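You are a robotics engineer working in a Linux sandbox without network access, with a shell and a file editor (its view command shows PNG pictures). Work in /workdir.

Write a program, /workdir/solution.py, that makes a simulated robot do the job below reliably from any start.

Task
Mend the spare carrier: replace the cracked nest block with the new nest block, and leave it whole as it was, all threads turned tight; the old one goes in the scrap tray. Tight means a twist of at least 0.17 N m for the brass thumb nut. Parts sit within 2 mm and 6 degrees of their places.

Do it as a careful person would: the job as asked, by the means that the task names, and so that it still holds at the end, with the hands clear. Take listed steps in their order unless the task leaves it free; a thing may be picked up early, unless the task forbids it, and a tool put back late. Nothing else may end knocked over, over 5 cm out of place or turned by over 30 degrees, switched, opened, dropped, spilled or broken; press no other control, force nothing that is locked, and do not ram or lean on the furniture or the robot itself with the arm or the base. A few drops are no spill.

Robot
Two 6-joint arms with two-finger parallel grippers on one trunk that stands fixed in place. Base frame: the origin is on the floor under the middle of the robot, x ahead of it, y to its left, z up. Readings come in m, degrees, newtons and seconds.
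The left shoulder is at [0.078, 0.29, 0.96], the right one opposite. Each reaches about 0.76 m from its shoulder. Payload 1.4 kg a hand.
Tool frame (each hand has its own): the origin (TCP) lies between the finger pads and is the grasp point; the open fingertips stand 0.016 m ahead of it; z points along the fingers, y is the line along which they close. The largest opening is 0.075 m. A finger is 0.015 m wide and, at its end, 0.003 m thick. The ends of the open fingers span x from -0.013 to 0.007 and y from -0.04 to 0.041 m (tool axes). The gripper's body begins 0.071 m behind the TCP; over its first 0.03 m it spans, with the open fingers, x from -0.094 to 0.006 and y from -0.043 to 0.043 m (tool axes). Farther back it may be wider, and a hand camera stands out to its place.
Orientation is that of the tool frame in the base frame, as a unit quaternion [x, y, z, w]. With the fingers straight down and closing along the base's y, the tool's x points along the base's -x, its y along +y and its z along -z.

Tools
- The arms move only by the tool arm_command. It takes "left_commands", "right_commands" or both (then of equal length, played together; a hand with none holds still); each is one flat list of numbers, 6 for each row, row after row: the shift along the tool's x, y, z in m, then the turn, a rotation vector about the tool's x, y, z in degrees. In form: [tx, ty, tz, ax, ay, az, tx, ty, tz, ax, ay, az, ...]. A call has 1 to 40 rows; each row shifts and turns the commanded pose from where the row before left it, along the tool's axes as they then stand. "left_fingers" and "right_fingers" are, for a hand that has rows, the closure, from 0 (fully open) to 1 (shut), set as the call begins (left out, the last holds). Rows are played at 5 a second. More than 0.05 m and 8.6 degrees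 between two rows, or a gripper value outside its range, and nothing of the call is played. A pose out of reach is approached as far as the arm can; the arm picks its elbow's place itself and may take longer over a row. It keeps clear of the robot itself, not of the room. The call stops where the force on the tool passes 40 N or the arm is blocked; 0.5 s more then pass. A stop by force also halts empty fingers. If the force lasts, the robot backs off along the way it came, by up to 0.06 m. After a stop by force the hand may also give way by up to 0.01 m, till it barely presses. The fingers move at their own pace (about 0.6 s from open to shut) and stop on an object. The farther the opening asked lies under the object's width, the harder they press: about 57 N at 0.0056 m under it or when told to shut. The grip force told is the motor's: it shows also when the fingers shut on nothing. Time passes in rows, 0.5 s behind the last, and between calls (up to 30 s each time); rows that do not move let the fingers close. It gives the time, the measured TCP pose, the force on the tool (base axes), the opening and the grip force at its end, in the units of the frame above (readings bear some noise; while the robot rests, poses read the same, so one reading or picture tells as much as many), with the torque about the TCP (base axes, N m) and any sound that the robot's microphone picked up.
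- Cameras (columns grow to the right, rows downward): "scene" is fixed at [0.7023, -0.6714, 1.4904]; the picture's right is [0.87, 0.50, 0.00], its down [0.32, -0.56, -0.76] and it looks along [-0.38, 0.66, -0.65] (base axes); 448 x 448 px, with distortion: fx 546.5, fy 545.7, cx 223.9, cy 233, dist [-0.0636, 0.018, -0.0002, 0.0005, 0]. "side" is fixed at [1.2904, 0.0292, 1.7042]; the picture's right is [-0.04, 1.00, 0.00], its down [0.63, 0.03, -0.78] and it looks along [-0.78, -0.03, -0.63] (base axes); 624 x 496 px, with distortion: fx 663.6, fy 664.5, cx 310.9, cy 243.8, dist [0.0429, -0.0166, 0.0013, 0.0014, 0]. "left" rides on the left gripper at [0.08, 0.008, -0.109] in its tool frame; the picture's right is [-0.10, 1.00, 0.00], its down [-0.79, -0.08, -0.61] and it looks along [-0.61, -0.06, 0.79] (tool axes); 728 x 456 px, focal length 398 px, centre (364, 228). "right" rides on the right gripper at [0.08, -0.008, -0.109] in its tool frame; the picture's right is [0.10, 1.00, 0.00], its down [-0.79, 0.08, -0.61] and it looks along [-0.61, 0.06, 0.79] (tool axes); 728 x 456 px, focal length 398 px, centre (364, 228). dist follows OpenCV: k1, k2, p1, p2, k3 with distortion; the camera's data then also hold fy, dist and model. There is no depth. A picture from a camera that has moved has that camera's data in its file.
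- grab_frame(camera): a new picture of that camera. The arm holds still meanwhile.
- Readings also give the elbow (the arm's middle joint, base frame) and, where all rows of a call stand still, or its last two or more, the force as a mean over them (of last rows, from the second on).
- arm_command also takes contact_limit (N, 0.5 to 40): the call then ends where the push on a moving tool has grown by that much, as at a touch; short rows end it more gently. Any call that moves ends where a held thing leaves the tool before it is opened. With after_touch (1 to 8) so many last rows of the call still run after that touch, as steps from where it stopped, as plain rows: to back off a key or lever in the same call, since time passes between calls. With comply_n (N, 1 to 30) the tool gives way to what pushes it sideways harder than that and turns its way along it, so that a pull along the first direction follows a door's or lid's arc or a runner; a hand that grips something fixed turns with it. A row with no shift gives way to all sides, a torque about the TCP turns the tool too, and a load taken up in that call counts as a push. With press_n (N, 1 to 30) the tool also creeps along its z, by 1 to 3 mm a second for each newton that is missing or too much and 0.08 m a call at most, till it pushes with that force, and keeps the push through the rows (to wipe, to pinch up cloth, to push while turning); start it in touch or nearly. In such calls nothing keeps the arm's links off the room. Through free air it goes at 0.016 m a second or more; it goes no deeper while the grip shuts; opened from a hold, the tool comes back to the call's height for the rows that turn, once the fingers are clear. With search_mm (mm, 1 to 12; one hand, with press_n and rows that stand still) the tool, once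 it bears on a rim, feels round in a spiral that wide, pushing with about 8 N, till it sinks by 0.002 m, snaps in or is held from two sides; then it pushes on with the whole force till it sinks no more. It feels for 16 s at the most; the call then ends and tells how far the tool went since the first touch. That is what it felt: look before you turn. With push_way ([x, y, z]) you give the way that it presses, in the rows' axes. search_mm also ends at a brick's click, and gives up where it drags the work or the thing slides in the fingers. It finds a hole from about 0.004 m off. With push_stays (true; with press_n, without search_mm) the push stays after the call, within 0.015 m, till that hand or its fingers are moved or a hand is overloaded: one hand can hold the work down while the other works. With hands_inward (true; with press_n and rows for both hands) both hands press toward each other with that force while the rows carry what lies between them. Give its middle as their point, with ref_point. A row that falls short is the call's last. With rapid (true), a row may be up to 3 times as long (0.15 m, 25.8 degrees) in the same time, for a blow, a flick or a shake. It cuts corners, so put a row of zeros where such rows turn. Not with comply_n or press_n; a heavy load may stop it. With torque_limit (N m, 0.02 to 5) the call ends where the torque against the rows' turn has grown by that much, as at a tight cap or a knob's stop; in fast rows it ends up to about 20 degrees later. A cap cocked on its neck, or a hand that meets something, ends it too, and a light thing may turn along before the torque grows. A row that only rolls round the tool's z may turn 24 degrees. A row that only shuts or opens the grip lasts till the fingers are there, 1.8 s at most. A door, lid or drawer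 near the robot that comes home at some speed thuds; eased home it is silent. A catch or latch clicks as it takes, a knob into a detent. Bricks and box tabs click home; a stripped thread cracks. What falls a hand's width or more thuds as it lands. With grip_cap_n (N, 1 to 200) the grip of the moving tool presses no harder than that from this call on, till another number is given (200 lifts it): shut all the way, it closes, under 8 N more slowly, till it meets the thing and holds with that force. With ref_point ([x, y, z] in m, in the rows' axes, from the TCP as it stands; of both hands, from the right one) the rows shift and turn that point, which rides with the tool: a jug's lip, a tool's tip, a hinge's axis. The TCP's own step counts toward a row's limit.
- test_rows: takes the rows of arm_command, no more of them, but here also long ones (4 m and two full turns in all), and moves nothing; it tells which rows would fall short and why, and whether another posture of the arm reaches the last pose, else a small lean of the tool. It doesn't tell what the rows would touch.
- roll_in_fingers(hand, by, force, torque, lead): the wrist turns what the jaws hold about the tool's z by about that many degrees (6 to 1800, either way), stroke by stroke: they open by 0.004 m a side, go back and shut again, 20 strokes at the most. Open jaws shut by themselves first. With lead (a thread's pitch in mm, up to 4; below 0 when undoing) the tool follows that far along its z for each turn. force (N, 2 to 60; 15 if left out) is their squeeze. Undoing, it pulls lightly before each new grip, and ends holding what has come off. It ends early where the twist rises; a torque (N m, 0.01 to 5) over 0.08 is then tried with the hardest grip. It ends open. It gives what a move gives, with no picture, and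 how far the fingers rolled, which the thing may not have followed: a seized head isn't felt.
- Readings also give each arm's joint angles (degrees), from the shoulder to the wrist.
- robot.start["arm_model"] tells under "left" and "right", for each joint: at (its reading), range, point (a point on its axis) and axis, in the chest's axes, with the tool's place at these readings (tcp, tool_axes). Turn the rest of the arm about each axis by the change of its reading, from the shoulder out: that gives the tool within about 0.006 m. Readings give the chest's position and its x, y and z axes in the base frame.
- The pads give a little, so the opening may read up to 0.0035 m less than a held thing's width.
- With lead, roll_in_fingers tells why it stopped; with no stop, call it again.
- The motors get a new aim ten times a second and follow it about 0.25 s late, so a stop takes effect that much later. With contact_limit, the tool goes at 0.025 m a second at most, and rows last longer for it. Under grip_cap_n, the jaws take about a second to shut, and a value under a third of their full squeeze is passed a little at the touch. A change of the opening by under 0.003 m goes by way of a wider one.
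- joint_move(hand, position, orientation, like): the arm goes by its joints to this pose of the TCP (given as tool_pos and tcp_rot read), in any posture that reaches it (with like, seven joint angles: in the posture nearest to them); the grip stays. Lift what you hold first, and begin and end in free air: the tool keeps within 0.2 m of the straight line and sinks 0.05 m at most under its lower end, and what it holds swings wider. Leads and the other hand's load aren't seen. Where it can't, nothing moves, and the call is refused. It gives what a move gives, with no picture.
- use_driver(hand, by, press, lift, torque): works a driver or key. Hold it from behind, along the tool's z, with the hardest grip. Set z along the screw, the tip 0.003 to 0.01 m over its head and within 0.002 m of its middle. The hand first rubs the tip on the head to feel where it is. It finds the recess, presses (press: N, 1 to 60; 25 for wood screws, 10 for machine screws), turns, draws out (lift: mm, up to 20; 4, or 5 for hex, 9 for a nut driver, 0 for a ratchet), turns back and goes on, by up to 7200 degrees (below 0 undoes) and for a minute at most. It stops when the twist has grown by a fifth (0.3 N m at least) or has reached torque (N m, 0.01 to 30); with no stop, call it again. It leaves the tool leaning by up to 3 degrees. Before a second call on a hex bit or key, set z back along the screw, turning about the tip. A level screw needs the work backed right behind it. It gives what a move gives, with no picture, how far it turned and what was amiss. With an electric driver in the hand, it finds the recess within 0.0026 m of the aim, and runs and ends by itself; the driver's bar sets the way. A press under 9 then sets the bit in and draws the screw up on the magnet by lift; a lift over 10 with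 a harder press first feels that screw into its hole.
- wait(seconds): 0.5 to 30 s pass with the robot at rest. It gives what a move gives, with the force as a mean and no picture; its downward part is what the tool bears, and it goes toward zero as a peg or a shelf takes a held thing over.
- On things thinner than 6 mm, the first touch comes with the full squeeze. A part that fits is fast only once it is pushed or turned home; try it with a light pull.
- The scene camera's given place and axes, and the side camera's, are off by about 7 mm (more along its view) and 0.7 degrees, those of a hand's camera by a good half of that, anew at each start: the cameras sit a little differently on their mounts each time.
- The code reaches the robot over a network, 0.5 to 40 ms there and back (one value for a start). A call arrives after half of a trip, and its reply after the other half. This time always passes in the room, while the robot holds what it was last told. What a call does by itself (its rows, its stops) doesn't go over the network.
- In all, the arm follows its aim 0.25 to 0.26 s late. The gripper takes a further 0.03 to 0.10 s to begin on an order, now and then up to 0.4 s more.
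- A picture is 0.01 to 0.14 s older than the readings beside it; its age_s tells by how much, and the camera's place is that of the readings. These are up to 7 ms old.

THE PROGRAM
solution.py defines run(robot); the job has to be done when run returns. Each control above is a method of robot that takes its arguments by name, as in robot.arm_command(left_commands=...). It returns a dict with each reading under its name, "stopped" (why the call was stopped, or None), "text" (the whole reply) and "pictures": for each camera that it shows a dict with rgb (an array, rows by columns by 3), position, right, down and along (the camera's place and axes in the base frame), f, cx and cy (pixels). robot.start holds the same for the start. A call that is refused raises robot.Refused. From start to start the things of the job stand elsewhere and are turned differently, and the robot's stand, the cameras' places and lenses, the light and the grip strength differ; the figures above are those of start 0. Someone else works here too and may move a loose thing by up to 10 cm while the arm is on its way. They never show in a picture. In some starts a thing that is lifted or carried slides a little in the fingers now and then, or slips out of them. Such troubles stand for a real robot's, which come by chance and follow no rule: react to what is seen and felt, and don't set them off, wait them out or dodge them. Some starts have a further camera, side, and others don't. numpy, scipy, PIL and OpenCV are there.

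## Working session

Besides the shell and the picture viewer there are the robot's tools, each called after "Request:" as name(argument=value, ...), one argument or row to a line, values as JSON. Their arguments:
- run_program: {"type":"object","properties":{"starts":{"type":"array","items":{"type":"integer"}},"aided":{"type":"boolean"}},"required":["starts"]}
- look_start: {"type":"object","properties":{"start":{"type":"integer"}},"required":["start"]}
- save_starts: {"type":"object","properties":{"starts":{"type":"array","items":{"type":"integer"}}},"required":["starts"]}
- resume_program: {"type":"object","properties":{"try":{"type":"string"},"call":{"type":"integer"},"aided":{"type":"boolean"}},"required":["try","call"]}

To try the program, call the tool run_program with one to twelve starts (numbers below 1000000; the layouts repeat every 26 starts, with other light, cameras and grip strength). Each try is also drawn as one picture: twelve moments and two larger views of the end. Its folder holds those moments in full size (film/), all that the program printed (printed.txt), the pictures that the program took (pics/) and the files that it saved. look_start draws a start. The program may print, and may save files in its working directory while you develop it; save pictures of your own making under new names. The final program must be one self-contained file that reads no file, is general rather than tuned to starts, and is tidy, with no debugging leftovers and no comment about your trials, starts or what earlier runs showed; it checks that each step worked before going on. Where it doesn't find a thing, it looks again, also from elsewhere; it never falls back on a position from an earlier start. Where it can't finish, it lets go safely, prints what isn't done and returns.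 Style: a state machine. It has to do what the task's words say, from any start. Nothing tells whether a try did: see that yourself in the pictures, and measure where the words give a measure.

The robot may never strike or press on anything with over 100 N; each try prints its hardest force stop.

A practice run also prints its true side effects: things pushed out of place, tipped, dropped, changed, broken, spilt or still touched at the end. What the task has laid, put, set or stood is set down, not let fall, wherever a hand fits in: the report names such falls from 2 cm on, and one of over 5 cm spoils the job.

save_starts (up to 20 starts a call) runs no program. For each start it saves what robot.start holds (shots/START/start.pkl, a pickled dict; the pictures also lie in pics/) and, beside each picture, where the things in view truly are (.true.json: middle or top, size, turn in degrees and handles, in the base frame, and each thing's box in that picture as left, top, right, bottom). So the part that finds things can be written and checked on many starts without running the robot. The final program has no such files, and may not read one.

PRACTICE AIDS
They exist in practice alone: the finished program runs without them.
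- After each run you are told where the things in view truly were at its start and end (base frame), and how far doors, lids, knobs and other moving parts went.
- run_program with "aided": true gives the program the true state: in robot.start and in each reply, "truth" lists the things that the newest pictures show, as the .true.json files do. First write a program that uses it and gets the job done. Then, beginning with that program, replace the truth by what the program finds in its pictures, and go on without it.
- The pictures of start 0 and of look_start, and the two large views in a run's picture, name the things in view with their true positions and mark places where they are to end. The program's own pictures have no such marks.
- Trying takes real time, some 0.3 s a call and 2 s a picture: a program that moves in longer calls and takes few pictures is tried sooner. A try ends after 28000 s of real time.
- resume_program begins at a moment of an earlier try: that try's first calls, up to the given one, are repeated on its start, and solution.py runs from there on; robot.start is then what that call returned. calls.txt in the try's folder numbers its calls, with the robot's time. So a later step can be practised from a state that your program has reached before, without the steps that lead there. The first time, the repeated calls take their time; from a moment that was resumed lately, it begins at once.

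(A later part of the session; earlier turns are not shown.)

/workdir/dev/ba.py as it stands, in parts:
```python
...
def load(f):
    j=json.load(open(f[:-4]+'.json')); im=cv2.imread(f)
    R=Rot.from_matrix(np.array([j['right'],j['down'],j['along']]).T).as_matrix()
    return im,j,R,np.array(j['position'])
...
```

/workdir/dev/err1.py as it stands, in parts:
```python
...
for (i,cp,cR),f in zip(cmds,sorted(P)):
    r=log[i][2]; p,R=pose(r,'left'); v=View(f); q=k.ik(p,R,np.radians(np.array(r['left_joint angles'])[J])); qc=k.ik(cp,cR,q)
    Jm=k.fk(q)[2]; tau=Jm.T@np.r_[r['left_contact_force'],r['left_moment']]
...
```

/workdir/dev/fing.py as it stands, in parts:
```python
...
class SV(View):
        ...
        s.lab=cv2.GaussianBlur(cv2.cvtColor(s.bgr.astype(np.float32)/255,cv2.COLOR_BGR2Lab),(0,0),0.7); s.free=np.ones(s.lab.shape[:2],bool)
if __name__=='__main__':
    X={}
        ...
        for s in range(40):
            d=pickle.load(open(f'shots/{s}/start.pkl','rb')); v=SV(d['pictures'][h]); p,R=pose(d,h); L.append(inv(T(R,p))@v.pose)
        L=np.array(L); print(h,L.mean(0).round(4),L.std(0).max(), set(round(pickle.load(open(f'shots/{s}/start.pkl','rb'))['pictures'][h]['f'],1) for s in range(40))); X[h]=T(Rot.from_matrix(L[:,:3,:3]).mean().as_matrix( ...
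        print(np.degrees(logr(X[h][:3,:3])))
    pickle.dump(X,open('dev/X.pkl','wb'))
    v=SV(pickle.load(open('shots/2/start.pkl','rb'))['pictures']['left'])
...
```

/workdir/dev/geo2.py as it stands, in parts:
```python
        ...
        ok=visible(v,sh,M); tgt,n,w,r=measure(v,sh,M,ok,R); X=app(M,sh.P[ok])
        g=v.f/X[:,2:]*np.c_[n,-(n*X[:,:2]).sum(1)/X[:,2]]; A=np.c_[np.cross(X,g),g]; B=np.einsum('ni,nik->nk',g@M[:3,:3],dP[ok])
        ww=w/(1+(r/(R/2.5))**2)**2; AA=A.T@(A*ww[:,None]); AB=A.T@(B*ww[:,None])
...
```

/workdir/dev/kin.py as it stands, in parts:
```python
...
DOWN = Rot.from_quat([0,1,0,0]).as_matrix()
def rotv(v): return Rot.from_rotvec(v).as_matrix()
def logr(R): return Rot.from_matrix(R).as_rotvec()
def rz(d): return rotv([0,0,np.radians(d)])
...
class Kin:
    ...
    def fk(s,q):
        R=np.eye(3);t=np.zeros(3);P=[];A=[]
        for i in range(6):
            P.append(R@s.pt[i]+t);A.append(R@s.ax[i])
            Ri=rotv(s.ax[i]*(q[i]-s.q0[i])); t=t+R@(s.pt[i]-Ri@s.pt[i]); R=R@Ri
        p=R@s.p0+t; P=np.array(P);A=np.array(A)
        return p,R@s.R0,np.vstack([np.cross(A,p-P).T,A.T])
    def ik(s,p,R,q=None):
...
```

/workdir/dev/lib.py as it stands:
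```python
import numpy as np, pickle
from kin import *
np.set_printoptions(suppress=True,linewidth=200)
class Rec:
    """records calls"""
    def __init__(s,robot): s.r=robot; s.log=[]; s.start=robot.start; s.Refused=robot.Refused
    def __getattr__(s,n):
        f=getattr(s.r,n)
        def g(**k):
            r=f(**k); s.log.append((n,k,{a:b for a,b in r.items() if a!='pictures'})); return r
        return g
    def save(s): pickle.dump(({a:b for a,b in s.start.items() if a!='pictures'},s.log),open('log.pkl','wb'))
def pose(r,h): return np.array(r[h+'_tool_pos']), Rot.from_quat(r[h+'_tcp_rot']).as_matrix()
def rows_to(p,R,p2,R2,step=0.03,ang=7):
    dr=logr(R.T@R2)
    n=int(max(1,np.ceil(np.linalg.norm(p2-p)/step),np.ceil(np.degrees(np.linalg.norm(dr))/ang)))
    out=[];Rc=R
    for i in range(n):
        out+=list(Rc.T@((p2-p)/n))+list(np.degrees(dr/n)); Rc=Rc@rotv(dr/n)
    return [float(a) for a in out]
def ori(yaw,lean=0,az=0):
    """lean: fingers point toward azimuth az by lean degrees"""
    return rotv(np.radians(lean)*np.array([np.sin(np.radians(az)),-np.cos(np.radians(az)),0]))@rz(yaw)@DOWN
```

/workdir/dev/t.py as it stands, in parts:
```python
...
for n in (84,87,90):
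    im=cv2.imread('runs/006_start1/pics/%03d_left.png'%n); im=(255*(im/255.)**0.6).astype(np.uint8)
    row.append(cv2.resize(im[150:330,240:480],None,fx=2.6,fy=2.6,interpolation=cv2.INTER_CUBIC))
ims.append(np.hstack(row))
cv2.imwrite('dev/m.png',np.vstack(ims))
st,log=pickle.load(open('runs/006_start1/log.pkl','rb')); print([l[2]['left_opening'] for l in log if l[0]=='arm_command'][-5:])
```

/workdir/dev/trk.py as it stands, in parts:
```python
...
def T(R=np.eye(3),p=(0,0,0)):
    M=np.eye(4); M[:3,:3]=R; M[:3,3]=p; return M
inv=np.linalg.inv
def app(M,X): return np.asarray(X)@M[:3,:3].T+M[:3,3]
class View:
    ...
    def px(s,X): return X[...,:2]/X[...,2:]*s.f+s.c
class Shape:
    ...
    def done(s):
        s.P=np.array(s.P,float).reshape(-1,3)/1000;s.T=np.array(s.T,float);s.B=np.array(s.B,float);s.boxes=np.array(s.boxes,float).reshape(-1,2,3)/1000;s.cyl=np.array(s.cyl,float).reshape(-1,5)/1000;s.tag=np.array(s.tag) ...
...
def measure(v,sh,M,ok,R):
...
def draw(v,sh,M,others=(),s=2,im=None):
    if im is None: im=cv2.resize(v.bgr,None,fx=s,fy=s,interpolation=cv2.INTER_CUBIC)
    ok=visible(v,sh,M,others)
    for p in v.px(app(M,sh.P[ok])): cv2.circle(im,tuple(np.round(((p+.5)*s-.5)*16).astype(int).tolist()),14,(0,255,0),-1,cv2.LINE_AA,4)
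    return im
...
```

```bash
cd /workdir; cat > dev/fing2.py <<'E'
from fing import *
X=pickle.load(open('dev/X.pkl','rb'))
G=dict(ax=5,az=16,ay=2.,kx=5.5,ky=7,kz=-10,ex=6,ey=22,bx=-5,bz=16,fx=-32,fy=0.5,iy=0.)
def fingers(g,op):
    s=Shape()
    def ln(a,b,n,sg,tag):
        a=np.array(a,float)+[0,op*500,0];b=np.array(b,float)+[0,op*500,0];a[1]*=sg;b[1]*=sg;t=(b-a)/np.linalg.norm(b-a)
        for u in (np.arange(n)+.5)/n: s.P.append(a+(b-a)*u);s.T.append(t);s.B.append((0,0,0));s.tag.append(tag)
    for sg in (-1,1):
        A=(g['ax'],g['iy'],g['az']);A2=(g['ax'],g['ay'],g['az']);K=(g['kx'],g['ky'],g['kz']);E=(g['ex'],g['ey'],-45);B=(g['bx'],g['iy'],g['bz']);F=(g['fx'],g['fy'],-30)
        ln(np.add(A,(0,.4,0)),np.subtract(A2,(0,.4,0)),3,sg,'tip');ln(A2,K,14,sg,'o1');ln(K,E,16,sg,'o2');ln(A,B,5,sg,'end');ln(B,F,20,sg,'in')
    return s.done()
if __name__=='__main__':
    groups=[]
    for s in range(40):
        d=pickle.load(open(f'shots/{s}/start.pkl','rb'))
        for h in ('left','right'):
            g=[(SV(d['pictures'][h]),0.0751)]
            if s==1 and h=='left': g+=[(View('runs/006_start1/pics/%03d_left.png'%n),o) for n,o in ((81,.0531),(84,.0299),(87,.0151))]*4
            groups.append([h,g,np.zeros(6)])
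    def Mof(h,x): return inv(X[h]@T(rotv(x[:3]),x[3:]))
    keys=list(G); prior=np.diag([1/np.radians(.3)**2]*3+[1/.003**2]*3)*0.5
    # coarse start
    for gr in groups:
        h,g,x=gr; v=g[0][0]; sh=fingers(G,.0751); best=0
        gm=np.linalg.norm(np.stack([cv2.Sobel(v.lab,-1,1,0),cv2.Sobel(v.lab,-1,0,1)],-1),axis=(2,3))/8; gm=cv2.GaussianBlur(gm/(gm+2),(0,0),1.5)
        for dz in np.arange(-.008,.0121,.002):
            uv=v.px(app(Mof(h,np.r_[0,0,0,0,0,dz]),sh.P)); dep=app(Mof(h,np.zeros(6)),sh.P)[:,2]
            for dx in np.arange(-.008,.0081,.0007):
                for dy in np.arange(-.008,.0081,.0007):
                    u=np.round(uv-np.array([dx,dy])*398/dep[:,None]).astype(int); sc=gm[u[:,1],u[:,0]].mean()
                    if sc>best: best=sc; gr[2]=np.r_[0,0,0,dx,dy,dz]
    for R in (8,6,5,4,3,3,2,2,2,2):
        n_=len(keys);H=np.eye(n_)*0.3;bb=np.zeros(n_);keep=[];allr=[];tags=[]
        cache={}
        for gr in groups:
            h,g,x=gr;AA=prior.copy();Ar=-prior@x;AB=np.zeros((6,n_))
            for v,op in g:
                if op not in cache:
                    sh=fingers(G,op); cache[op]=sh,np.stack([(fingers({**G,k:G[k]+0.01},op).P-sh.P)/0.01 for k in keys],-1)
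                sh,dP=cache[op];M=Mof(h,x);ok=np.ones(len(sh.P),bool)
                tgt,n,w,r=measure(v,sh,M,ok,R);Xc=app(M,sh.P)
                gg=v.f/Xc[:,2:]*np.c_[n,-(n*Xc[:,:2]).sum(1)/Xc[:,2]];A=-np.c_[np.cross(Xc,gg),gg];B=np.einsum('ni,nik->nk',gg@M[:3,:3],dP)
                ww=w/(1+(r/(R/2.))**2)**2
                AA+=A.T@(A*ww[:,None]);Ar+=A.T@(ww*r);AB+=A.T@(B*ww[:,None]);H+=B.T@(B*ww[:,None]);bb+=B.T@(ww*r);allr+=list(np.where(w>.25,r,9));tags+=list(sh.tag)
            H-=AB.T@np.linalg.solve(AA,AB);bb-=AB.T@np.linalg.solve(AA,Ar);keep.append((AA,Ar,AB))
        d=np.linalg.solve(H,bb)
        for k,x in zip(keys,d): G[k]+=x
        for gr,(AA,Ar,AB) in zip(groups,keep): gr[2]=gr[2]+np.linalg.solve(AA,Ar-AB@d)
    print({k:round(float(x),2) for k,x in G.items()}); allr=np.array(allr);tags=np.array(tags)
    print({str(t):round(float((np.abs(allr[tags==t])<0.6).mean()),2) for t in set(tags)})
    xs=np.array([g[2] for g in groups])*([57.3]*3+[1e3]*3); print(xs[0::2].mean(0).round(2),xs[1::2].mean(0).round(2),xs.std(0).round(2),np.abs(xs).max(0).round(2)); print(xs[:6].round(2))
    h,g,x=groups[2]; ims=[draw(v,fingers(G,op),Mof(h,x))[280:760,250:1200] for v,op in g[:4]]
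    cv2.imwrite('dev/m.png',np.vstack([np.hstack(ims[:2]),np.hstack(ims[2:])]))
E
python3 dev/fing2.py
```

```text
Traceback (most recent call last):
  File "/workdir/dev/fing2.py", line 19, in <module>
    if s==1 and h=='left': g+=[(View('runs/006_start1/pics/%03d_left.png'%n),o) for n,o in ((81,.0531),(84,.0299),(87,.0151))]*4
                                ~~~~^^^^^^^^^^^^^^^^^^^^^^^^^^^^^^^^^^^^^^^^
  File "/workdir/dev/trk.py", line 10, in __init__
    j=json.load(open(f[:-4]+'.json')); s.bgr=cv2.imread(f); s.j=j
                ~~~~^^^^^^^^^^^^^^^^
FileNotFoundError: [Errno 2] No such file or directory: 'runs/006_start1/pics/081_left.json'
```

View /workdir/dev/m.png

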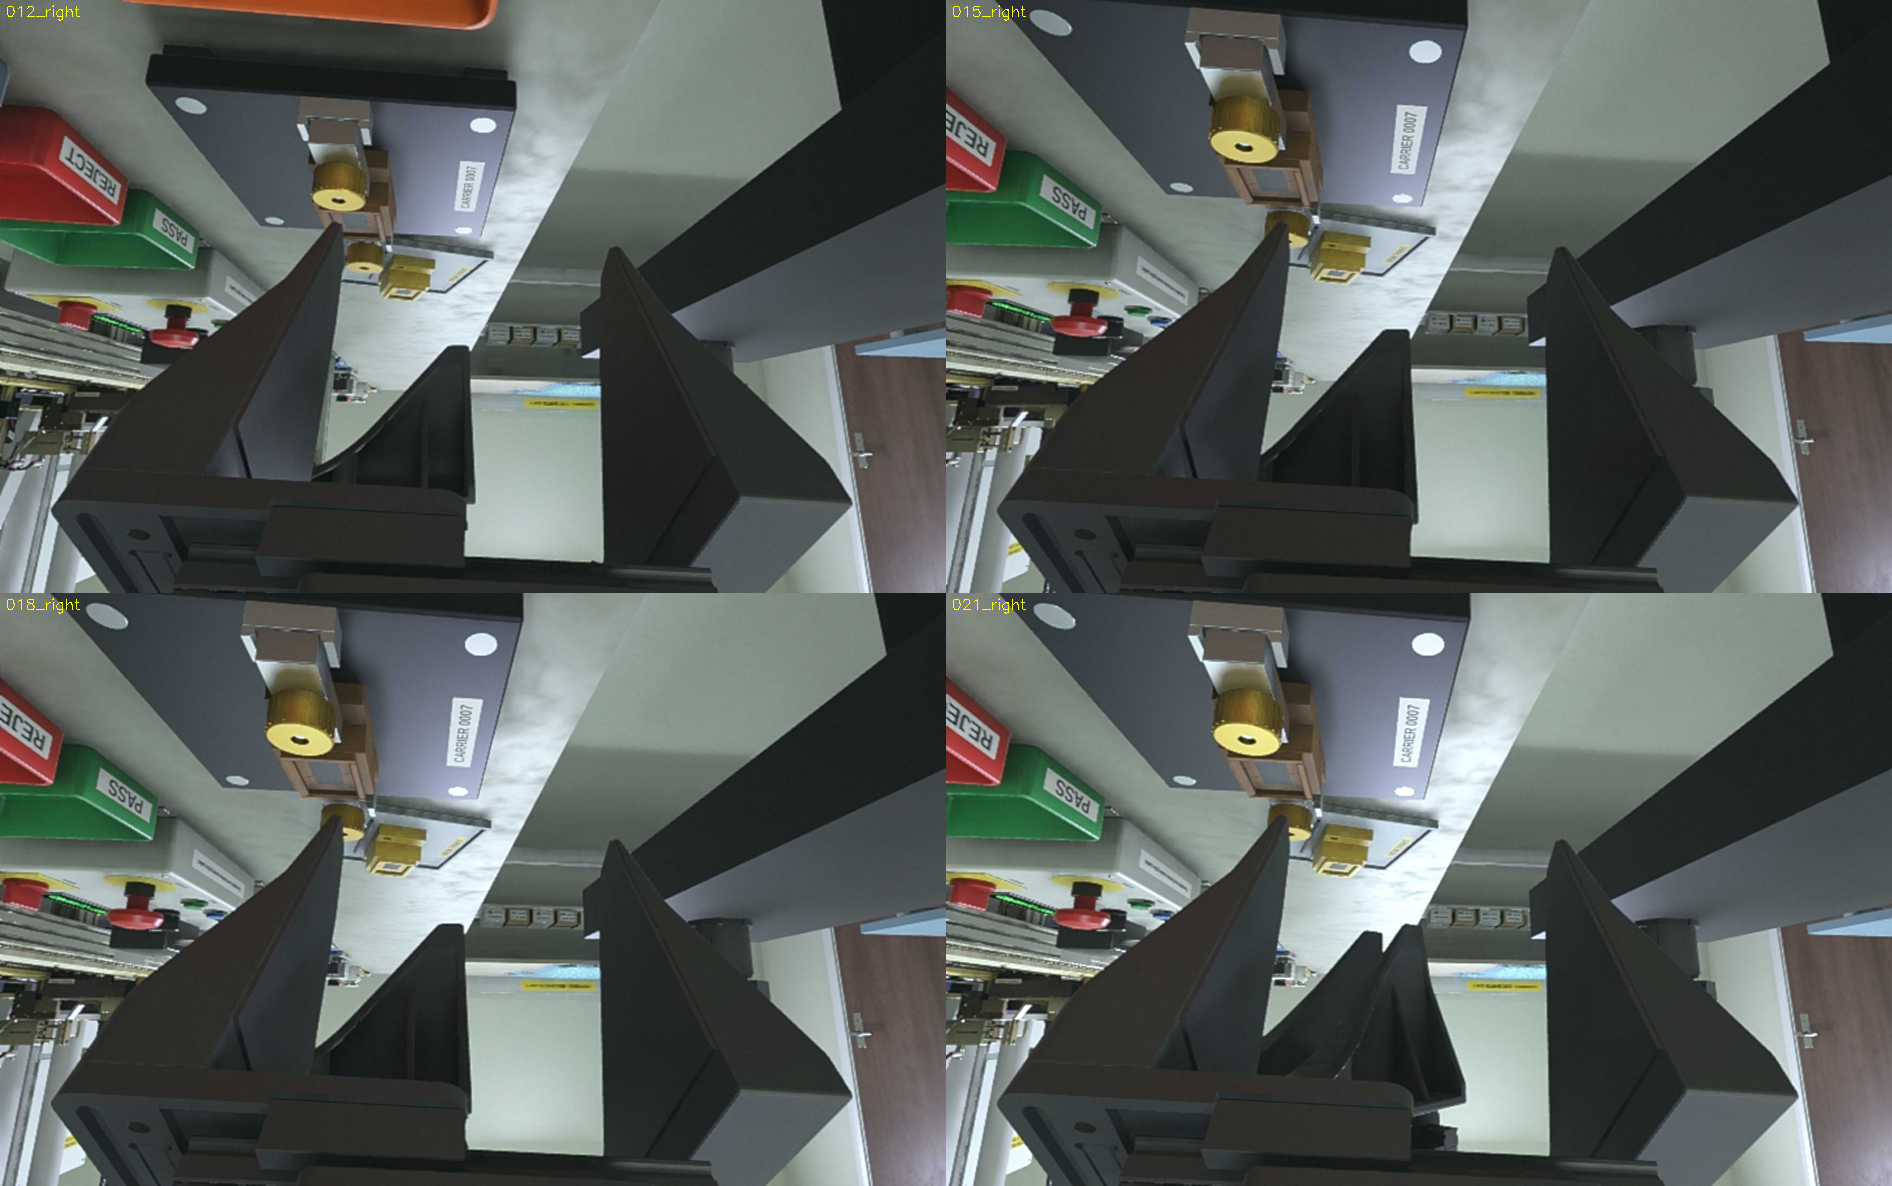

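```bash
cd /workdir; ls runs/006_start1/pics | tail -9 | tr '\n' ' '; sed -i 's/(81,.0531)/(80,.0531)/' dev/fing2.py; python3 dev/fing2.py
```

```text
077_left.png 080_left.json 080_left.png 084_left.json 084_left.png 087_left.json 087_left.png 090_left.json 090_left.png {'ax': 6.06, 'az': 15.31, 'ay': 2.78, 'kx': 6.89, 'ky': 7.08, 'kz': -12.6, 'ex': 5.78, 'ey': 21.9, 'bx': -7.99, 'bz': 14.04, 'fx': -45.3, 'fy': 1.7, 'iy': -0.15}
{'end': 0.79, 'o2': 0.83, 'o1': 0.92, 'tip': 0.79, 'in': 0.85}
[ 0.02  0.07  0.01 -0.03 -0.22  0.26] [-0.03  0.06  0.1  -0.02  0.19 -0.3 ] [0.25 0.15 0.22 2.52 2.54 4.55] [ 1.46  0.55  0.58  6.08  6.46 11.25]
[[ 0.22 -0.01  0.25 -1.98 -1.05  3.49]
 [ 0.02 -0.12  0.11  4.47 -4.53  1.38]
 [ 1.46  0.55 -0.58  2.1   4.86 10.66]
 [-0.39  0.03  0.07  1.    1.71 -3.92]
 [-0.13 -0.08  0.01  1.31  4.3  -4.82]
 [-0.3  -0.06  0.26 -0.79  0.09  2.51]]
```

View /workdir/dev/m.png

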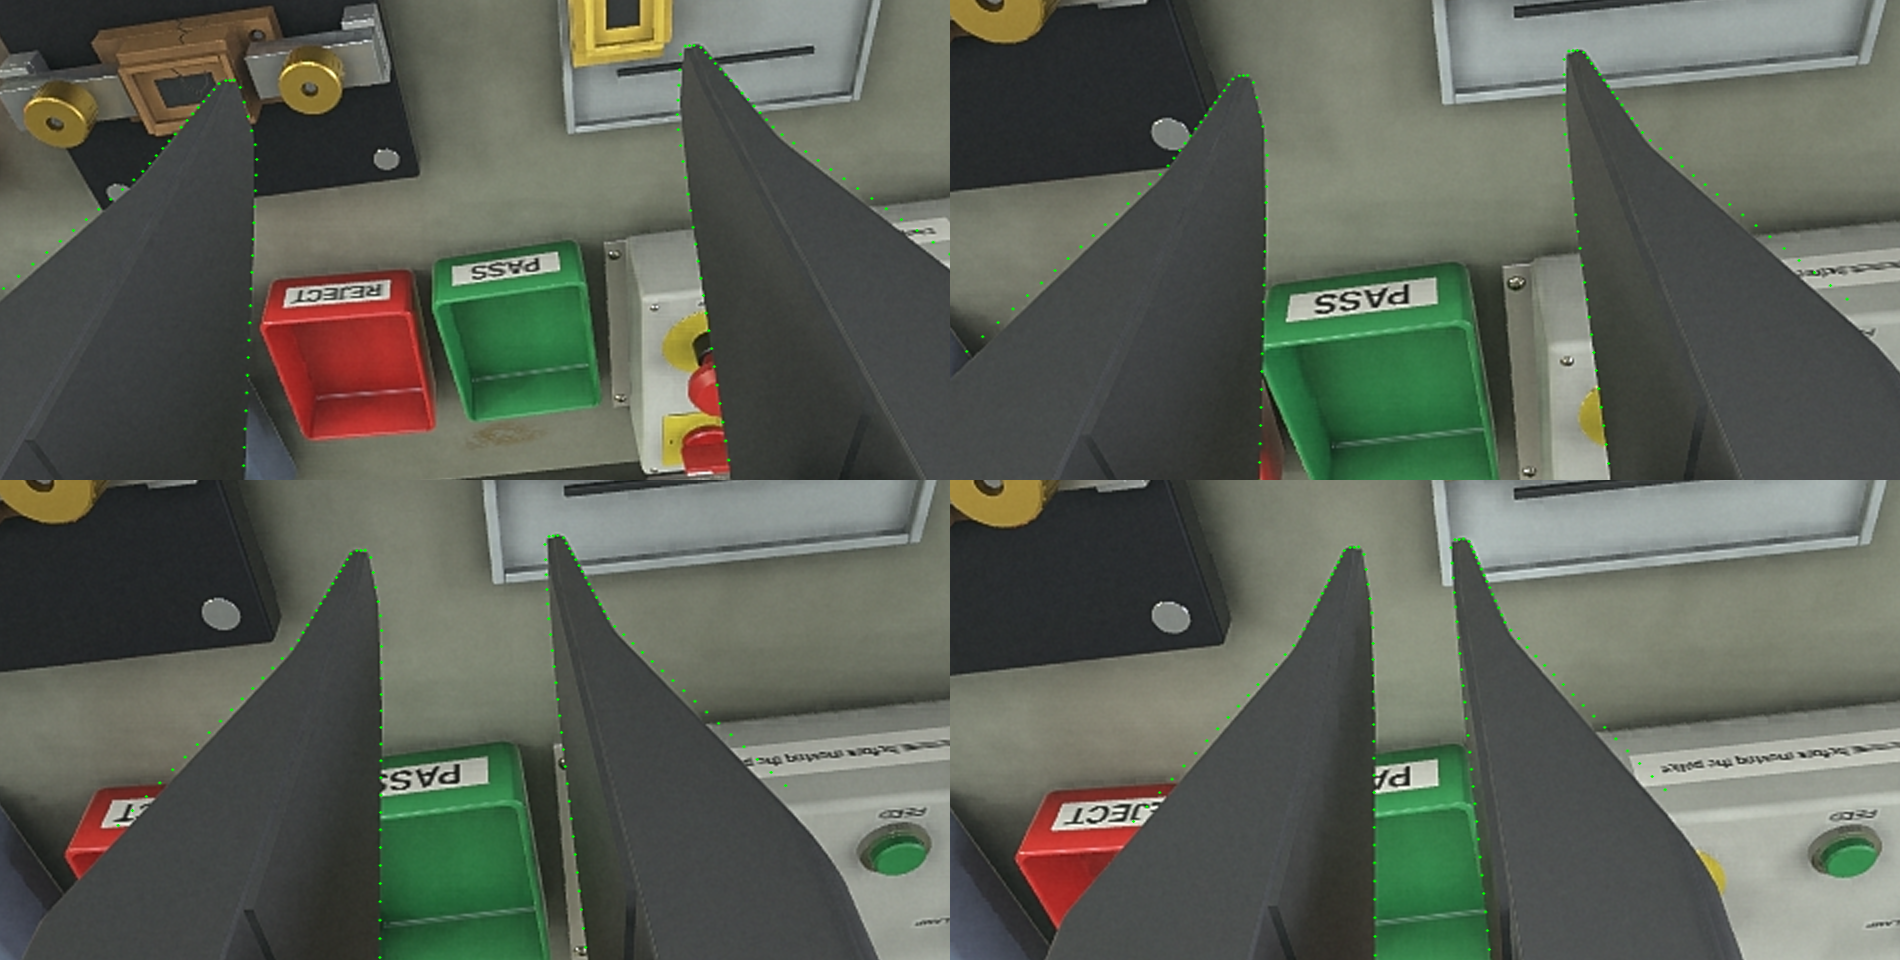

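```bash
cd /workdir; sed -i "s/^G=dict.*/G={'ax': 6.06, 'az': 15.31, 'ay': 2.78, 'kx': 6.89, 'ky': 7.08, 'kz': -12.6, 'ex': 5.78, 'ey': 21.9, 'bx': -7.99, 'bz': 14.04, 'fx': -45.3, 'fy': 1.7, 'iy': -0.15}/; s/np.arange(-.008,.0121,.002)/np.arange(-.014,.0141,.0015)/; s/for R in (8,6,5,4,3,3,2,2,2,2)/for R in (6,5,4,4,4,3,3,3,2,2,2,2,2,2)/" dev/fing2.py; python3 dev/fing2.py
```

```text
{'ax': 6.1, 'az': 15.22, 'ay': 2.73, 'kx': 6.39, 'ky': 7.42, 'kz': -12.08, 'ex': 6.13, 'ey': 21.46, 'bx': -8.22, 'bz': 13.51, 'fx': -45.88, 'fy': 1.84, 'iy': -0.21}
{'end': 0.75, 'tip': 0.79, 'o1': 0.94, 'in': 0.85, 'o2': 0.96}
[ 0.    0.08  0.01 -0.03 -0.26  0.29] [-0.01  0.05  0.1  -0.01  0.25 -0.28] [0.2  0.15 0.22 2.52 2.46 4.59] [ 0.5   0.47  0.64  6.03  6.35 11.53]
[[ 0.25  0.03  0.25 -2.06 -0.98  3.53]
 [ 0.02 -0.13  0.1   4.47 -4.51  1.38]
 [-0.43  0.23 -0.64  2.81  0.22 11.53]
 [-0.35  0.01  0.08  1.04  1.8  -3.91]
 [-0.1  -0.06  0.01  1.25  4.38 -4.79]
 [-0.28 -0.06  0.26 -0.8   0.14  2.53]]
```

```bash
cd /workdir; cat > solution.py <<'E'
import sys; sys.path.append('/workdir/dev')
from lib import *
def run(robot):
    robot=Rec(robot); r=robot.start; h='left'
    k=Kin(r,h); cp,cR=pose(r,h)
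    def path(P,**kw):
        nonlocal cp,cR,r
        rows=[]
        for p,R in P: rows+=rows_to(cp,cR,p,R); cp,cR=p,R
        r=robot.arm_command(left_commands=rows,**kw); assert 'reach' not in r['text']
    def qnow():
        return k.ik(*pose(r,h),np.radians(np.array(r['left_joint angles'])[J]))
    def qpath(Q): path([k.fk(q)[:2] for q in Q])
    p0=np.array([0.44,0.12,0.91]); path([(p0,DOWN)]); q0=k.ik(p0,DOWN)
    for j in range(6):
        out=[]
        for d in list(np.arange(0,3.01,.25))+list(np.arange(2.75,-3.01,-.25)):
            q=q0.copy(); q[j]+=np.radians(d); qpath([q]); out.append(np.array(r['left_joint angles'])[J][j]-np.degrees(q0[j]))
        print('J',j+1,' '.join('%.1f'%a for a in out)); qpath([q0])
    def rep(t):
        p,R=pose(r,h); print(t,((p-p0)*1e3).round(1),np.degrees(logr(R@DOWN.T)).round(2),(np.array(r['left_joint angles'])[J]-np.degrees(q0)).round(1))
    for n in (2,2,2,6,6,6):
        path([(p0+[0,0,.025],DOWN)]); path([(p0+[0,0,.025*(1-(i+1)/n)],DOWN) for i in range(n)]); rep('down%d'%n)
    W=np.radians([.25,1.4,1.05,.7,.5,.8])
    for hold in (1,2):
      for t in range(4):
        path([(p0+np.random.RandomState(t).randn(3)*.015,DOWN)]); path([(p0,DOWN)]); rep('  plain')
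        Q=[]
        for i,a in enumerate(np.linspace(2,0.4,12)): Q+=[q0+W*a*(-1)**i*np.array([1,1,-1,1,1,1])]*hold
        qpath(Q+[q0]); rep('dither%d'%hold)
    robot.save()
E
```

```text
(no output)
```

Request:
run_program(
  starts=[0],
)

```text
start 0: the program ran to its end; ended at 231 s after 265 calls; force stops 0; side effects: none; picture: runs/008_start0/film.png
truly, at the start (base frame, m): new nest block middle [0.453, 0.225, 0.819], turned 176.0 degrees; strap clamp middle [0.468, 0.062, 0.838], turned -90.0 degrees; strap clamp middle [0.468, -0.042, 0.838], turned -90.0 degrees; brass thumb nut middle [0.468, 0.062, 0.851], turned -90.0 degrees; brass thumb nut middle [0.468, -0.042, 0.851], turned -90.0 degrees; cracked nest block middle [0.468, 0.01, 0.836], turned -90.0 degrees; scrap tray top [0.468, -0.2, 0.804], turned -90.0 degrees; spare part tray middle [0.458, 0.194, 0.804], turned -94.0 degrees; spare carrier middle [0.468, 0.01, 0.828], turned -90.0 degrees; scrap tray middle [0.468, -0.2, 0.816], turned -90.0 degrees; emergency stop button middle [0.66, 0.228, 0.881], slid to 0.0 (shut 0.0, open 0.007); feed button middle [0.644, 0.295, 0.855], slid to -0.0 (shut 0.0, open 0.003); return button middle [0.644, 0.348, 0.855], slid to -0.0 (shut 0.0, open 0.003); green pass box middle [0.68, 0.125, 0.817], turned -88.0 degrees; timer dial middle [0.644, -0.08, 0.859], turned to -60.0 degrees (shut -60.0, open 60.0)
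truly, at the end (base frame, m): new nest block middle [0.453, 0.225, 0.819], turned 176.0 degrees; strap clamp middle [0.468, 0.062, 0.838], turned -90.0 degrees; strap clamp middle [0.468, -0.042, 0.838], turned -90.0 degrees; brass thumb nut middle [0.468, 0.062, 0.851], turned -90.0 degrees; brass thumb nut middle [0.468, -0.042, 0.851], turned -90.0 degrees; cracked nest block middle [0.468, 0.01, 0.836], turned -90.0 degrees; scrap tray top [0.468, -0.2, 0.804], turned -90.0 degrees; spare part tray middle [0.458, 0.194, 0.804], turned -94.0 degrees; spare carrier middle [0.468, 0.01, 0.828], turned -90.0 degrees; emergency stop button middle [0.66, 0.228, 0.881], slid to 0.0 (shut 0.0, open 0.007); green pass box middle [0.68, 0.125, 0.817], turned -88.0 degrees; feed button middle [0.644, 0.295, 0.855], slid to -0.0 (shut 0.0, open 0.003); red reject box middle [0.684, 0.025, 0.817], turned -93.0 degrees; timer dial middle [0.644, -0.08, 0.859], turned to -60.0 degrees (shut -60.0, open 60.0); return button middle [0.644, 0.348, 0.855], slid to -0.0 (shut 0.0, open 0.003); main switch middle [0.75, 0.228, 0.862], turned to 90.0 degrees (shut 0.0, open 90.0)
truly, parts that move: emergency stop button slides from 0 (shut) to 7 (open) mm: 0 at the start, 0 to 0 on the way, 0 at the end; feed button slides from 0 (shut) to 3 (open) mm: -0 at the start, -0 to -0 on the way, -0 at the end; return button slides from 0 (shut) to 3 (open) mm: -0 at the start, -0 to -0 on the way, -0 at the end; timer dial turns from -60 (shut) to 60 (open) degrees: -60 at the start, -60 to -60 on the way, -60 at the end; main switch turns from 0 (shut) to 90 (open) degrees: 90 at the start, 90 to 90 on the way, 90 at the end
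 -0.6 -0.6 -0.6 -0.6 -0.6 0.1 0.1 0.1 0.5 0.6 1.2 1.3 1.3 1.3 1.3 1.3 1.3 1.3 1.3 1.3 1.3 1.3 1.2 1.2 1.2 1.2 1.2 1.1 0.8 0.5 0.2 0.0 -0.5 -0.5 -1.0 -1.0 -1.0
J 3 -0.2 0.0 0.0 0.4 0.9 1.1 1.6 1.7 1.9 1.9 1.9 2.8 2.8 2.8 2.7 2.7 2.7 2.7 2.7 2.2 1.9 1.8 1.6 0.4 0.3 0.3 0.3 -0.2 -0.3 -0.5 -0.7 -0.9 -1.2 -1.3 -1.8 -1.8 -2.4
J 4 -0.2 -0.2 -0.2 -0.2 -0.2 -0.1 0.0 1.0 1.3 1.4 1.5 1.4 2.5 2.6 2.4 2.4 2.2 2.0 1.6 1.5 1.1 1.1 0.1 0.0 0.1 -0.3 -0.5 -0.5 -0.8 -1.0 -1.0 -1.0 -1.4 -1.8 -2.2 -2.2 -2.7
J 5 -0.2 -0.2 -0.1 -0.1 -0.1 0.6 0.6 1.2 1.2 1.2 1.9 1.9 2.2 2.3 2.2 2.2 2.2 2.1 2.1 2.0 1.9 1.4 1.3 0.8 0.7 0.6 0.4 -0.1 -0.1 -0.6 -0.6 -0.8 -1.4 -1.5 -1.5 -1.9 -2.3
J 6 0.1 0.1 0.2 0.3 0.3 0.7 0.8 1.3 1.5 1.5 2.1 2.1 2.6 2.7 2.7 2.6 2.6 2.2 2.2 1.8 1.7 1.1 1.0 0.6 0.5 0.1 0.0 -0.4 -0.5 -0.5 -0.9 -1.1 -1.4 -1.5 -1.9 -2.0 -2.5
down2 [-5.1  2.6 -1.3] [ 0.    1.15 -0.34] [-0.2 -0.5  1.3  0.1 -0.5 -0.5]
down2 [-2.1  1.5  3.3] [-0.34  0.46 -0.34] [-0.2 -0.5  0.1  0.6 -0.5 -0.5]
down2 [-4.1  1.3  1.5] [-0.23  0.8  -0.34] [-0.1 -0.5  0.5  0.5 -0.5 -0.4]
down6 [-0.2  0.   6.8] [-0.57 -0.11 -0.23] [-0.1 -0.4 -0.8  0.9 -0.5 -0.4]
down6 [-0.3 -0.2  4.8] [-0.57 -0.11 -0.23] [-0.1 -0.4 -0.5  0.5 -0.5 -0.3]
down6 [-1.5  0.6  1.5] [-0.34  0.34 -0.23] [-0.2 -0.4  0.3  0.1 -0.5 -0.3]
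  plain [ -5.7   2.8 -10. ] [ 0.57  2.75 -0.23] [-0.2  1.6 -0.1  1.2 -0.5 -0.4]
dither1 [-1.8  1.1 -7.7] [0.23 1.03 0.34] [-0.1  0.5  0.9 -0.5 -0.2  0.1]
  plain [ -6.    3.8 -13.6] [1.15 3.32 0.23] [-0.2  2.3 -0.3  1.4 -0.2  0. ]
dither1 [-1.5  1.1 -8.2] [0.23 0.92 0.  ] [-0.1  0.6  0.9 -0.7 -0.1 -0.1]
  plain [  1.6  -0.4 -11.3] [-0.11  0.11  0.  ] [-0.1  0.5  1.6 -2.2 -0.2 -0.1]
dither1 [-0.3  0.5 -6.8] [0.11 0.46 0.23] [-0.1  0.5  0.7 -0.7 -0.1  0.1]
  plain [ -6.2   7.4 -17.1] [ 1.37  3.32 -0.46] [-0.5  2.   1.   0.5 -0.1 -1. ]
dither1 [ -2.2   2.8 -10.1] [0.46 1.03 0.23] [-0.2  0.5  1.5 -0.9  0.  -0.1]
  plain [ -4.6   5.5 -10. ] [ 0.92  2.29 -0.46] [-0.4  1.2  0.4  0.7  0.  -0.8]
dither2 [-0.1  0.8 -6.9] [0.34 0.46 0.23] [-0.1  0.6  0.5 -0.6  0.1  0.1]
  plain [ -4.3   3.7 -15.2] [1.37 2.75 0.11] [-0.2  2.2 -0.1  0.8  0.1 -0.1]
dither2 [ 0.2  1.9 -5.7] [0.11 0.11 0.  ] [-0.2  0.   1.3 -1.2  0.1 -0.2]
  plain [ 1.7  0.8 -9.9] [ 0.   -0.23 -0.11] [-0.1 -0.1  2.2 -2.5  0.1 -0.2]
dither2 [0.  1.4 0.3] [ 0.   -0.23  0.  ] [-0.1 -0.6  0.8 -0.5  0.1 -0.1]
  plain [ -3.7   6.4 -16.4] [ 1.49  3.33 -0.46] [-0.5  2.9 -0.9  1.5  0.1 -0.9]
dither2 [ 1.3  0.1 -1.8] [ 0.11 -0.23  0.  ] [ 0.   0.1  0.2 -0.5  0.2  0. ]
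```

```bash
cd /workdir; cat $(ls -d runs/* | tail -1)/printed.txt
```

```text
J 1 0.5 0.5 0.5 0.7 0.8 0.8 1.1 1.3 1.7 1.9 2.4 2.4 2.6 2.6 2.5 2.4 2.3 2.3 2.0 1.9 1.6 1.3 1.0 0.7 0.5 0.3 -0.1 -0.4 -0.6 -1.0 -1.1 -1.5 -1.8 -1.9 -2.1 -2.5 -2.6
J 2 -0.6 -0.6 -0.6 -0.6 -0.6 0.1 0.1 0.1 0.5 0.6 1.2 1.3 1.3 1.3 1.3 1.3 1.3 1.3 1.3 1.3 1.3 1.3 1.2 1.2 1.2 1.2 1.2 1.1 0.8 0.5 0.2 0.0 -0.5 -0.5 -1.0 -1.0 -1.0
J 3 -0.2 0.0 0.0 0.4 0.9 1.1 1.6 1.7 1.9 1.9 1.9 2.8 2.8 2.8 2.7 2.7 2.7 2.7 2.7 2.2 1.9 1.8 1.6 0.4 0.3 0.3 0.3 -0.2 -0.3 -0.5 -0.7 -0.9 -1.2 -1.3 -1.8 -1.8 -2.4
J 4 -0.2 -0.2 -0.2 -0.2 -0.2 -0.1 0.0 1.0 1.3 1.4 1.5 1.4 2.5 2.6 2.4 2.4 2.2 2.0 1.6 1.5 1.1 1.1 0.1 0.0 0.1 -0.3 -0.5 -0.5 -0.8 -1.0 -1.0 -1.0 -1.4 -1.8 -2.2 -2.2 -2.7
J 5 -0.2 -0.2 -0.1 -0.1 -0.1 0.6 0.6 1.2 1.2 1.2 1.9 1.9 2.2 2.3 2.2 2.2 2.2 2.1 2.1 2.0 1.9 1.4 1.3 0.8 0.7 0.6 0.4 -0.1 -0.1 -0.6 -0.6 -0.8 -1.4 -1.5 -1.5 -1.9 -2.3
J 6 0.1 0.1 0.2 0.3 0.3 0.7 0.8 1.3 1.5 1.5 2.1 2.1 2.6 2.7 2.7 2.6 2.6 2.2 2.2 1.8 1.7 1.1 1.0 0.6 0.5 0.1 0.0 -0.4 -0.5 -0.5 -0.9 -1.1 -1.4 -1.5 -1.9 -2.0 -2.5
down2 [-5.1  2.6 -1.3] [ 0.    1.15 -0.34] [-0.2 -0.5  1.3  0.1 -0.5 -0.5]
down2 [-2.1  1.5  3.3] [-0.34  0.46 -0.34] [-0.2 -0.5  0.1  0.6 -0.5 -0.5]
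down2 [-4.1  1.3  1.5] [-0.23  0.8  -0.34] [-0.1 -0.5  0.5  0.5 -0.5 -0.4]
down6 [-0.2  0.   6.8] [-0.57 -0.11 -0.23] [-0.1 -0.4 -0.8  0.9 -0.5 -0.4]
down6 [-0.3 -0.2  4.8] [-0.57 -0.11 -0.23] [-0.1 -0.4 -0.5  0.5 -0.5 -0.3]
down6 [-1.5  0.6  1.5] [-0.34  0.34 -0.23] [-0.2 -0.4  0.3  0.1 -0.5 -0.3]
  plain [ -5.7   2.8 -10. ] [ 0.57  2.75 -0.23] [-0.2  1.6 -0.1  1.2 -0.5 -0.4]
dither1 [-1.8  1.1 -7.7] [0.23 1.03 0.34] [-0.1  0.5  0.9 -0.5 -0.2  0.1]
  plain [ -6.    3.8 -13.6] [1.15 3.32 0.23] [-0.2  2.3 -0.3  1.4 -0.2  0. ]
dither1 [-1.5  1.1 -8.2] [0.23 0.92 0.  ] [-0.1  0.6  0.9 -0.7 -0.1 -0.1]
  plain [  1.6  -0.4 -11.3] [-0.11  0.11  0.  ] [-0.1  0.5  1.6 -2.2 -0.2 -0.1]
dither1 [-0.3  0.5 -6.8] [0.11 0.46 0.23] [-0.1  0.5  0.7 -0.7 -0.1  0.1]
  plain [ -6.2   7.4 -17.1] [ 1.37  3.32 -0.46] [-0.5  2.   1.   0.5 -0.1 -1. ]
dither1 [ -2.2   2.8 -10.1] [0.46 1.03 0.23] [-0.2  0.5  1.5 -0.9  0.  -0.1]
  plain [ -4.6   5.5 -10. ] [ 0.92  2.29 -0.46] [-0.4  1.2  0.4  0.7  0.  -0.8]
dither2 [-0.1  0.8 -6.9] [0.34 0.46 0.23] [-0.1  0.6  0.5 -0.6  0.1  0.1]
  plain [ -4.3   3.7 -15.2] [1.37 2.75 0.11] [-0.2  2.2 -0.1  0.8  0.1 -0.1]
dither2 [ 0.2  1.9 -5.7] [0.11 0.11 0.  ] [-0.2  0.   1.3 -1.2  0.1 -0.2]
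  plain [ 1.7  0.8 -9.9] [ 0.   -0.23 -0.11] [-0.1 -0.1  2.2 -2.5  0.1 -0.2]
dither2 [0.  1.4 0.3] [ 0.   -0.23  0.  ] [-0.1 -0.6  0.8 -0.5  0.1 -0.1]
  plain [ -3.7   6.4 -16.4] [ 1.49  3.33 -0.46] [-0.5  2.9 -0.9  1.5  0.1 -0.9]
dither2 [ 1.3  0.1 -1.8] [ 0.11 -0.23  0.  ] [ 0.   0.1  0.2 -0.5  0.2  0. ]
```

```bash
cd /workdir; cat > solution.py <<'E'
import sys; sys.path.append('/workdir/dev')
from lib import *
def run(robot):
    robot=Rec(robot); r=robot.start; h='left'
    k=Kin(r,h); cp,cR=pose(r,h)
    def path(P,**kw):
        nonlocal cp,cR,r
        rows=[]
        for p,R in P: rows+=rows_to(cp,cR,p,R); cp,cR=p,R
        r=robot.arm_command(left_commands=rows,**kw); assert 'reach' not in r['text']
    def qnow(): return np.radians(np.array(r['left_joint angles'])[J])
    def err(p0,R0):
        p,R=pose(r,h); return np.r_[p0-p,logr(R0@R.T)]
    rs=np.random.RandomState(0)
    W=np.radians([.3,1.5,.6,.5,.6,.5])
    for t in range(6):
      p0=np.array([0.42,0.15,0.92])+rs.uniform(-1,1,3)*[.05,.06,.005]; R0=rz(rs.uniform(-90,30))@DOWN@rotv([0,np.radians(-10),0])
      for mode in ('cart','joint','pulse'):
        path([(p0+[0,0,.03]+rs.randn(3)*.01,R0),(p0,R0)]); out=[]
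        lag=np.array([-W,W]); 
        for it in range(9):
            e=err(p0,R0); out.append('%4.1f/%4.1f'%(np.linalg.norm(e[:2])*1e3,e[2]*1e3))
            if it==8: break
            if mode=='cart': path([(cp+.7*e[:3],rotv(.4*e[3:])@cR)]); continue
            q=k.ik(*pose(r,h),qnow()); qc=k.ik(cp,cR,q); Jm=k.fk(q)[2]
            wt=np.array([1,1,.7,.04,.04,.06]); A=Jm*wt[:,None]; b=e*wt
            act=np.ones(6,bool); small=np.radians([.08,.7,.2,.12,.12,.4])
            for _ in range(6):
                d=np.zeros(6); d[act]=np.linalg.lstsq(A[:,act],b,rcond=None)[0]
                ratio=np.where(act,np.abs(d)/small,9); j=ratio.argmin()
                if ratio[j]>=1: break
                act[j]=False; d[j]=0
            dirn=(d>0).astype(int); mid=lag.mean(0)
            new=np.where(act,q+d+lag[dirn,range(6)],q+np.clip(qc-q,mid-.5*W,mid+.5*W))
            if mode=='joint': path([k.fk(new)[:2]])
            else: path([k.fk(np.where(act,new+np.sign(d)*W*.5,new))[:2],k.fk(q+d+mid)[:2]])
            q2=k.ik(*pose(r,h),qnow())
            for j in range(6):
                if act[j]:
                    miss=q[j]+d[j]-q2[j]; lag[dirn[j],j]+=.5*np.clip(miss,-.008,.008)
        print(t,mode.ljust(5),' '.join(out),np.degrees(e[3:]).round(1))
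    robot.save()
E
```

```text
(no output)
```

Request:
run_program(
  starts=[2],
)

```text
start 2: the program ran to its end; ended at 139 s after 162 calls; force stops 0; side effects: none; picture: runs/009_start2/film.png
truly, at the start (base frame, m): new nest block middle [0.526, 0.327, 0.819], turned -107.0 degrees; strap clamp middle [0.518, 0.162, 0.838], turned -90.0 degrees; strap clamp middle [0.518, 0.058, 0.838], turned -90.0 degrees; brass thumb nut middle [0.518, 0.162, 0.851], turned -90.0 degrees; brass thumb nut middle [0.518, 0.058, 0.851], turned -90.0 degrees; cracked nest block middle [0.518, 0.11, 0.836], turned -90.0 degrees; scrap tray top [0.518, -0.1, 0.804], turned -90.0 degrees; scrap tray middle [0.518, -0.1, 0.816], turned -90.0 degrees; spare carrier middle [0.518, 0.11, 0.828], turned -90.0 degrees; spare part tray middle [0.545, 0.324, 0.804], turned -92.0 degrees; start button middle [0.692, -0.075, 0.853], slid to -0.0 (shut 0.0, open 0.003); emergency stop button middle [0.71, 0.328, 0.881], slid to 0.0 (shut 0.0, open 0.007); timer dial middle [0.694, 0.02, 0.859], turned to -60.0 degrees (shut -60.0, open 60.0); feed button middle [0.694, 0.395, 0.855], slid to -0.0 (shut 0.0, open 0.003)
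truly, at the end (base frame, m): new nest block middle [0.526, 0.327, 0.819], turned -107.0 degrees; strap clamp middle [0.518, 0.162, 0.838], turned -90.0 degrees; strap clamp middle [0.518, 0.058, 0.838], turned -90.0 degrees; brass thumb nut middle [0.518, 0.162, 0.851], turned -90.0 degrees; brass thumb nut middle [0.518, 0.058, 0.851], turned -90.0 degrees; cracked nest block middle [0.518, 0.11, 0.836], turned -90.0 degrees; scrap tray top [0.518, -0.1, 0.804], turned -90.0 degrees; spare carrier middle [0.518, 0.11, 0.828], turned -90.0 degrees; scrap tray middle [0.518, -0.1, 0.816], turned -90.0 degrees; spare part tray middle [0.545, 0.324, 0.804], turned -92.0 degrees; timer dial middle [0.694, 0.02, 0.859], turned to -60.0 degrees (shut -60.0, open 60.0); start button middle [0.692, -0.075, 0.853], slid to -0.0 (shut 0.0, open 0.003); red reject box middle [0.734, 0.125, 0.817], turned -93.0 degrees; green pass box middle [0.73, 0.225, 0.817], turned -88.0 degrees; emergency stop button middle [0.71, 0.328, 0.881], slid to 0.0 (shut 0.0, open 0.007); curing box middle [0.765, -0.025, 0.828], turned -90.0 degrees
truly, parts that move: start button slides from 0 (shut) to 3 (open) mm: -0 at the start, -0 to -0 on the way, -0 at the end; emergency stop button slides from 0 (shut) to 7 (open) mm: 0 at the start, 0 to 0 on the way, 0 at the end; timer dial turns from -60 (shut) to 60 (open) degrees: -60 at the start, -60 to -60 on the way, -60 at the end; feed button slides from 0 (shut) to 3 (open) mm: -0 at the start, -0 to -0 on the way, -0 at the end
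0 cart   7.2/ 9.3  1.4/ 5.1  0.6/ 1.0  0.4/ 0.8  1.4/-1.8  2.8/-1.9  3.4/-3.7  1.1/-0.9  1.3/-0.9 [0.2 0.5 0.1]
0 joint  1.3/-3.9  0.2/-0.9  1.2/-0.8  0.5/-0.7  1.3/-0.7  0.6/-0.9  0.6/-0.7  0.3/-0.4  0.5/-0.3 [ 0.3  0.1 -0. ]
0 pulse  5.4/-5.0  3.3/-0.6  2.1/-0.7  1.7/-0.7  1.1/-0.6  1.1/-0.6  1.0/-0.6  1.0/-0.6  1.0/-0.6 [ 0.2 -0.1  0.3]
1 cart   2.8/-0.8  2.3/-0.7  1.9/ 1.1  2.1/ 1.2  0.9/ 1.7  2.0/ 3.8  2.0/ 3.4  3.6/ 3.2  0.7/ 0.2 [-0.3 -0.2 -0. ]
1 joint  4.4/ 0.0  0.4/-0.2  0.7/-0.1  0.6/-0.1  0.8/-0.1  0.5/-0.1  0.3/-0.1  0.4/-0.1  0.5/-0.1 [ 0.1 -0.2 -0.1]
1 pulse  2.3/-4.1  1.0/-1.6  0.6/-1.6  1.1/ 1.3  1.1/ 1.2  0.9/ 1.1  0.9/ 1.1  1.0/ 1.1  1.0/-0.4 [-0.   0.  -0.3]
2 cart   4.4/-0.2  0.8/ 0.1  3.0/-0.1  1.7/ 2.1  0.9/ 2.9  0.9/ 2.1  1.0/ 1.8  0.8/ 0.2  0.8/ 0.2 [0.1 0.2 0.1]
2 joint  5.2/-0.3  1.2/-0.2  1.1/-0.3  1.1/-0.3  0.9/-0.3  0.3/-0.3  0.3/-0.3  0.2/-0.3  0.4/-0.3 [-0.3  0.1  0.4]
2 pulse  1.8/-3.6  0.4/-1.5  0.5/-0.6  0.5/-0.6  0.5/-0.6  0.5/-0.6  0.4/-0.6  0.4/-0.6  0.4/-0.5 [-0.2 -0.  -0.3]
3 cart   1.6/-7.9  1.8/-5.1  0.7/-1.4  1.3/-0.4  1.2/-0.2  0.7/ 1.1  0.8/ 3.2  1.0/ 3.2  2.3/ 3.1 [-0.1 -0.6  0. ]
3 joint  8.7/-0.2  3.3/ 5.2  1.5/ 0.1  0.3/ 0.3  0.4/ 0.2  0.5/ 0.3  0.5/ 0.3  0.5/ 0.3  0.5/ 0.3 [ 0.  -0.4  0.2]
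3 pulse  3.0/-1.3  0.8/ 0.0  1.0/ 0.1  0.9/ 0.2  0.9/ 0.2  0.9/ 0.1  0.1/ 0.3  0.3/ 0.3  0.0/ 0.3 [-0.  -0.5  0. ]
4 cart   2.4/-8.7  1.8/-2.0  2.4/-1.2  1.4/-0.9  0.7/ 0.1  0.8/ 0.9  0.7/ 0.9  0.7/ 1.0  0.6/ 0.9 [ 0.   0.2 -0.2]
4 joint  1.5/-7.9  0.8/ 2.8  1.0/ 2.8  1.9/ 1.6  1.5/ 1.1  1.5/ 1.1  2.7/-2.7  2.1/ 1.8  0.3/ 0.2 [-0.2 -0.2 -0.4]
4 pulse  2.6/-1.8  1.4/ 0.5  0.4/ 0.6  0.4/ 0.6  0.4/ 0.6  0.5/ 0.6  0.5/ 0.6  0.5/ 0.6  0.5/ 0.6 [-0.1 -0.1 -0.4]
5 cart   3.8/-0.6  1.7/-0.4  2.4/-0.2  1.0/ 0.8  0.1/ 2.2  0.3/ 2.4  1.6/ 2.2  1.4/ 2.2  1.2/ 2.1 [-0.2 -0.  -0.2]
5 joint  3.4/-7.3  2.4/ 3.6  0.5/ 2.2  0.7/ 2.0  0.9/-0.3  0.5/-0.5  0.7/-0.4  0.7/-0.6  0.7/-0.6 [-0.  -0.1 -0.2]
5 pulse  2.6/-2.2  1.1/ 0.8  1.0/ 0.7  1.1/ 0.7  1.0/ 0.8  1.0/ 0.8  1.0/ 0.8  1.0/ 0.8  1.0/ 0.8 [-0.2 -0.3 -0.4]
```

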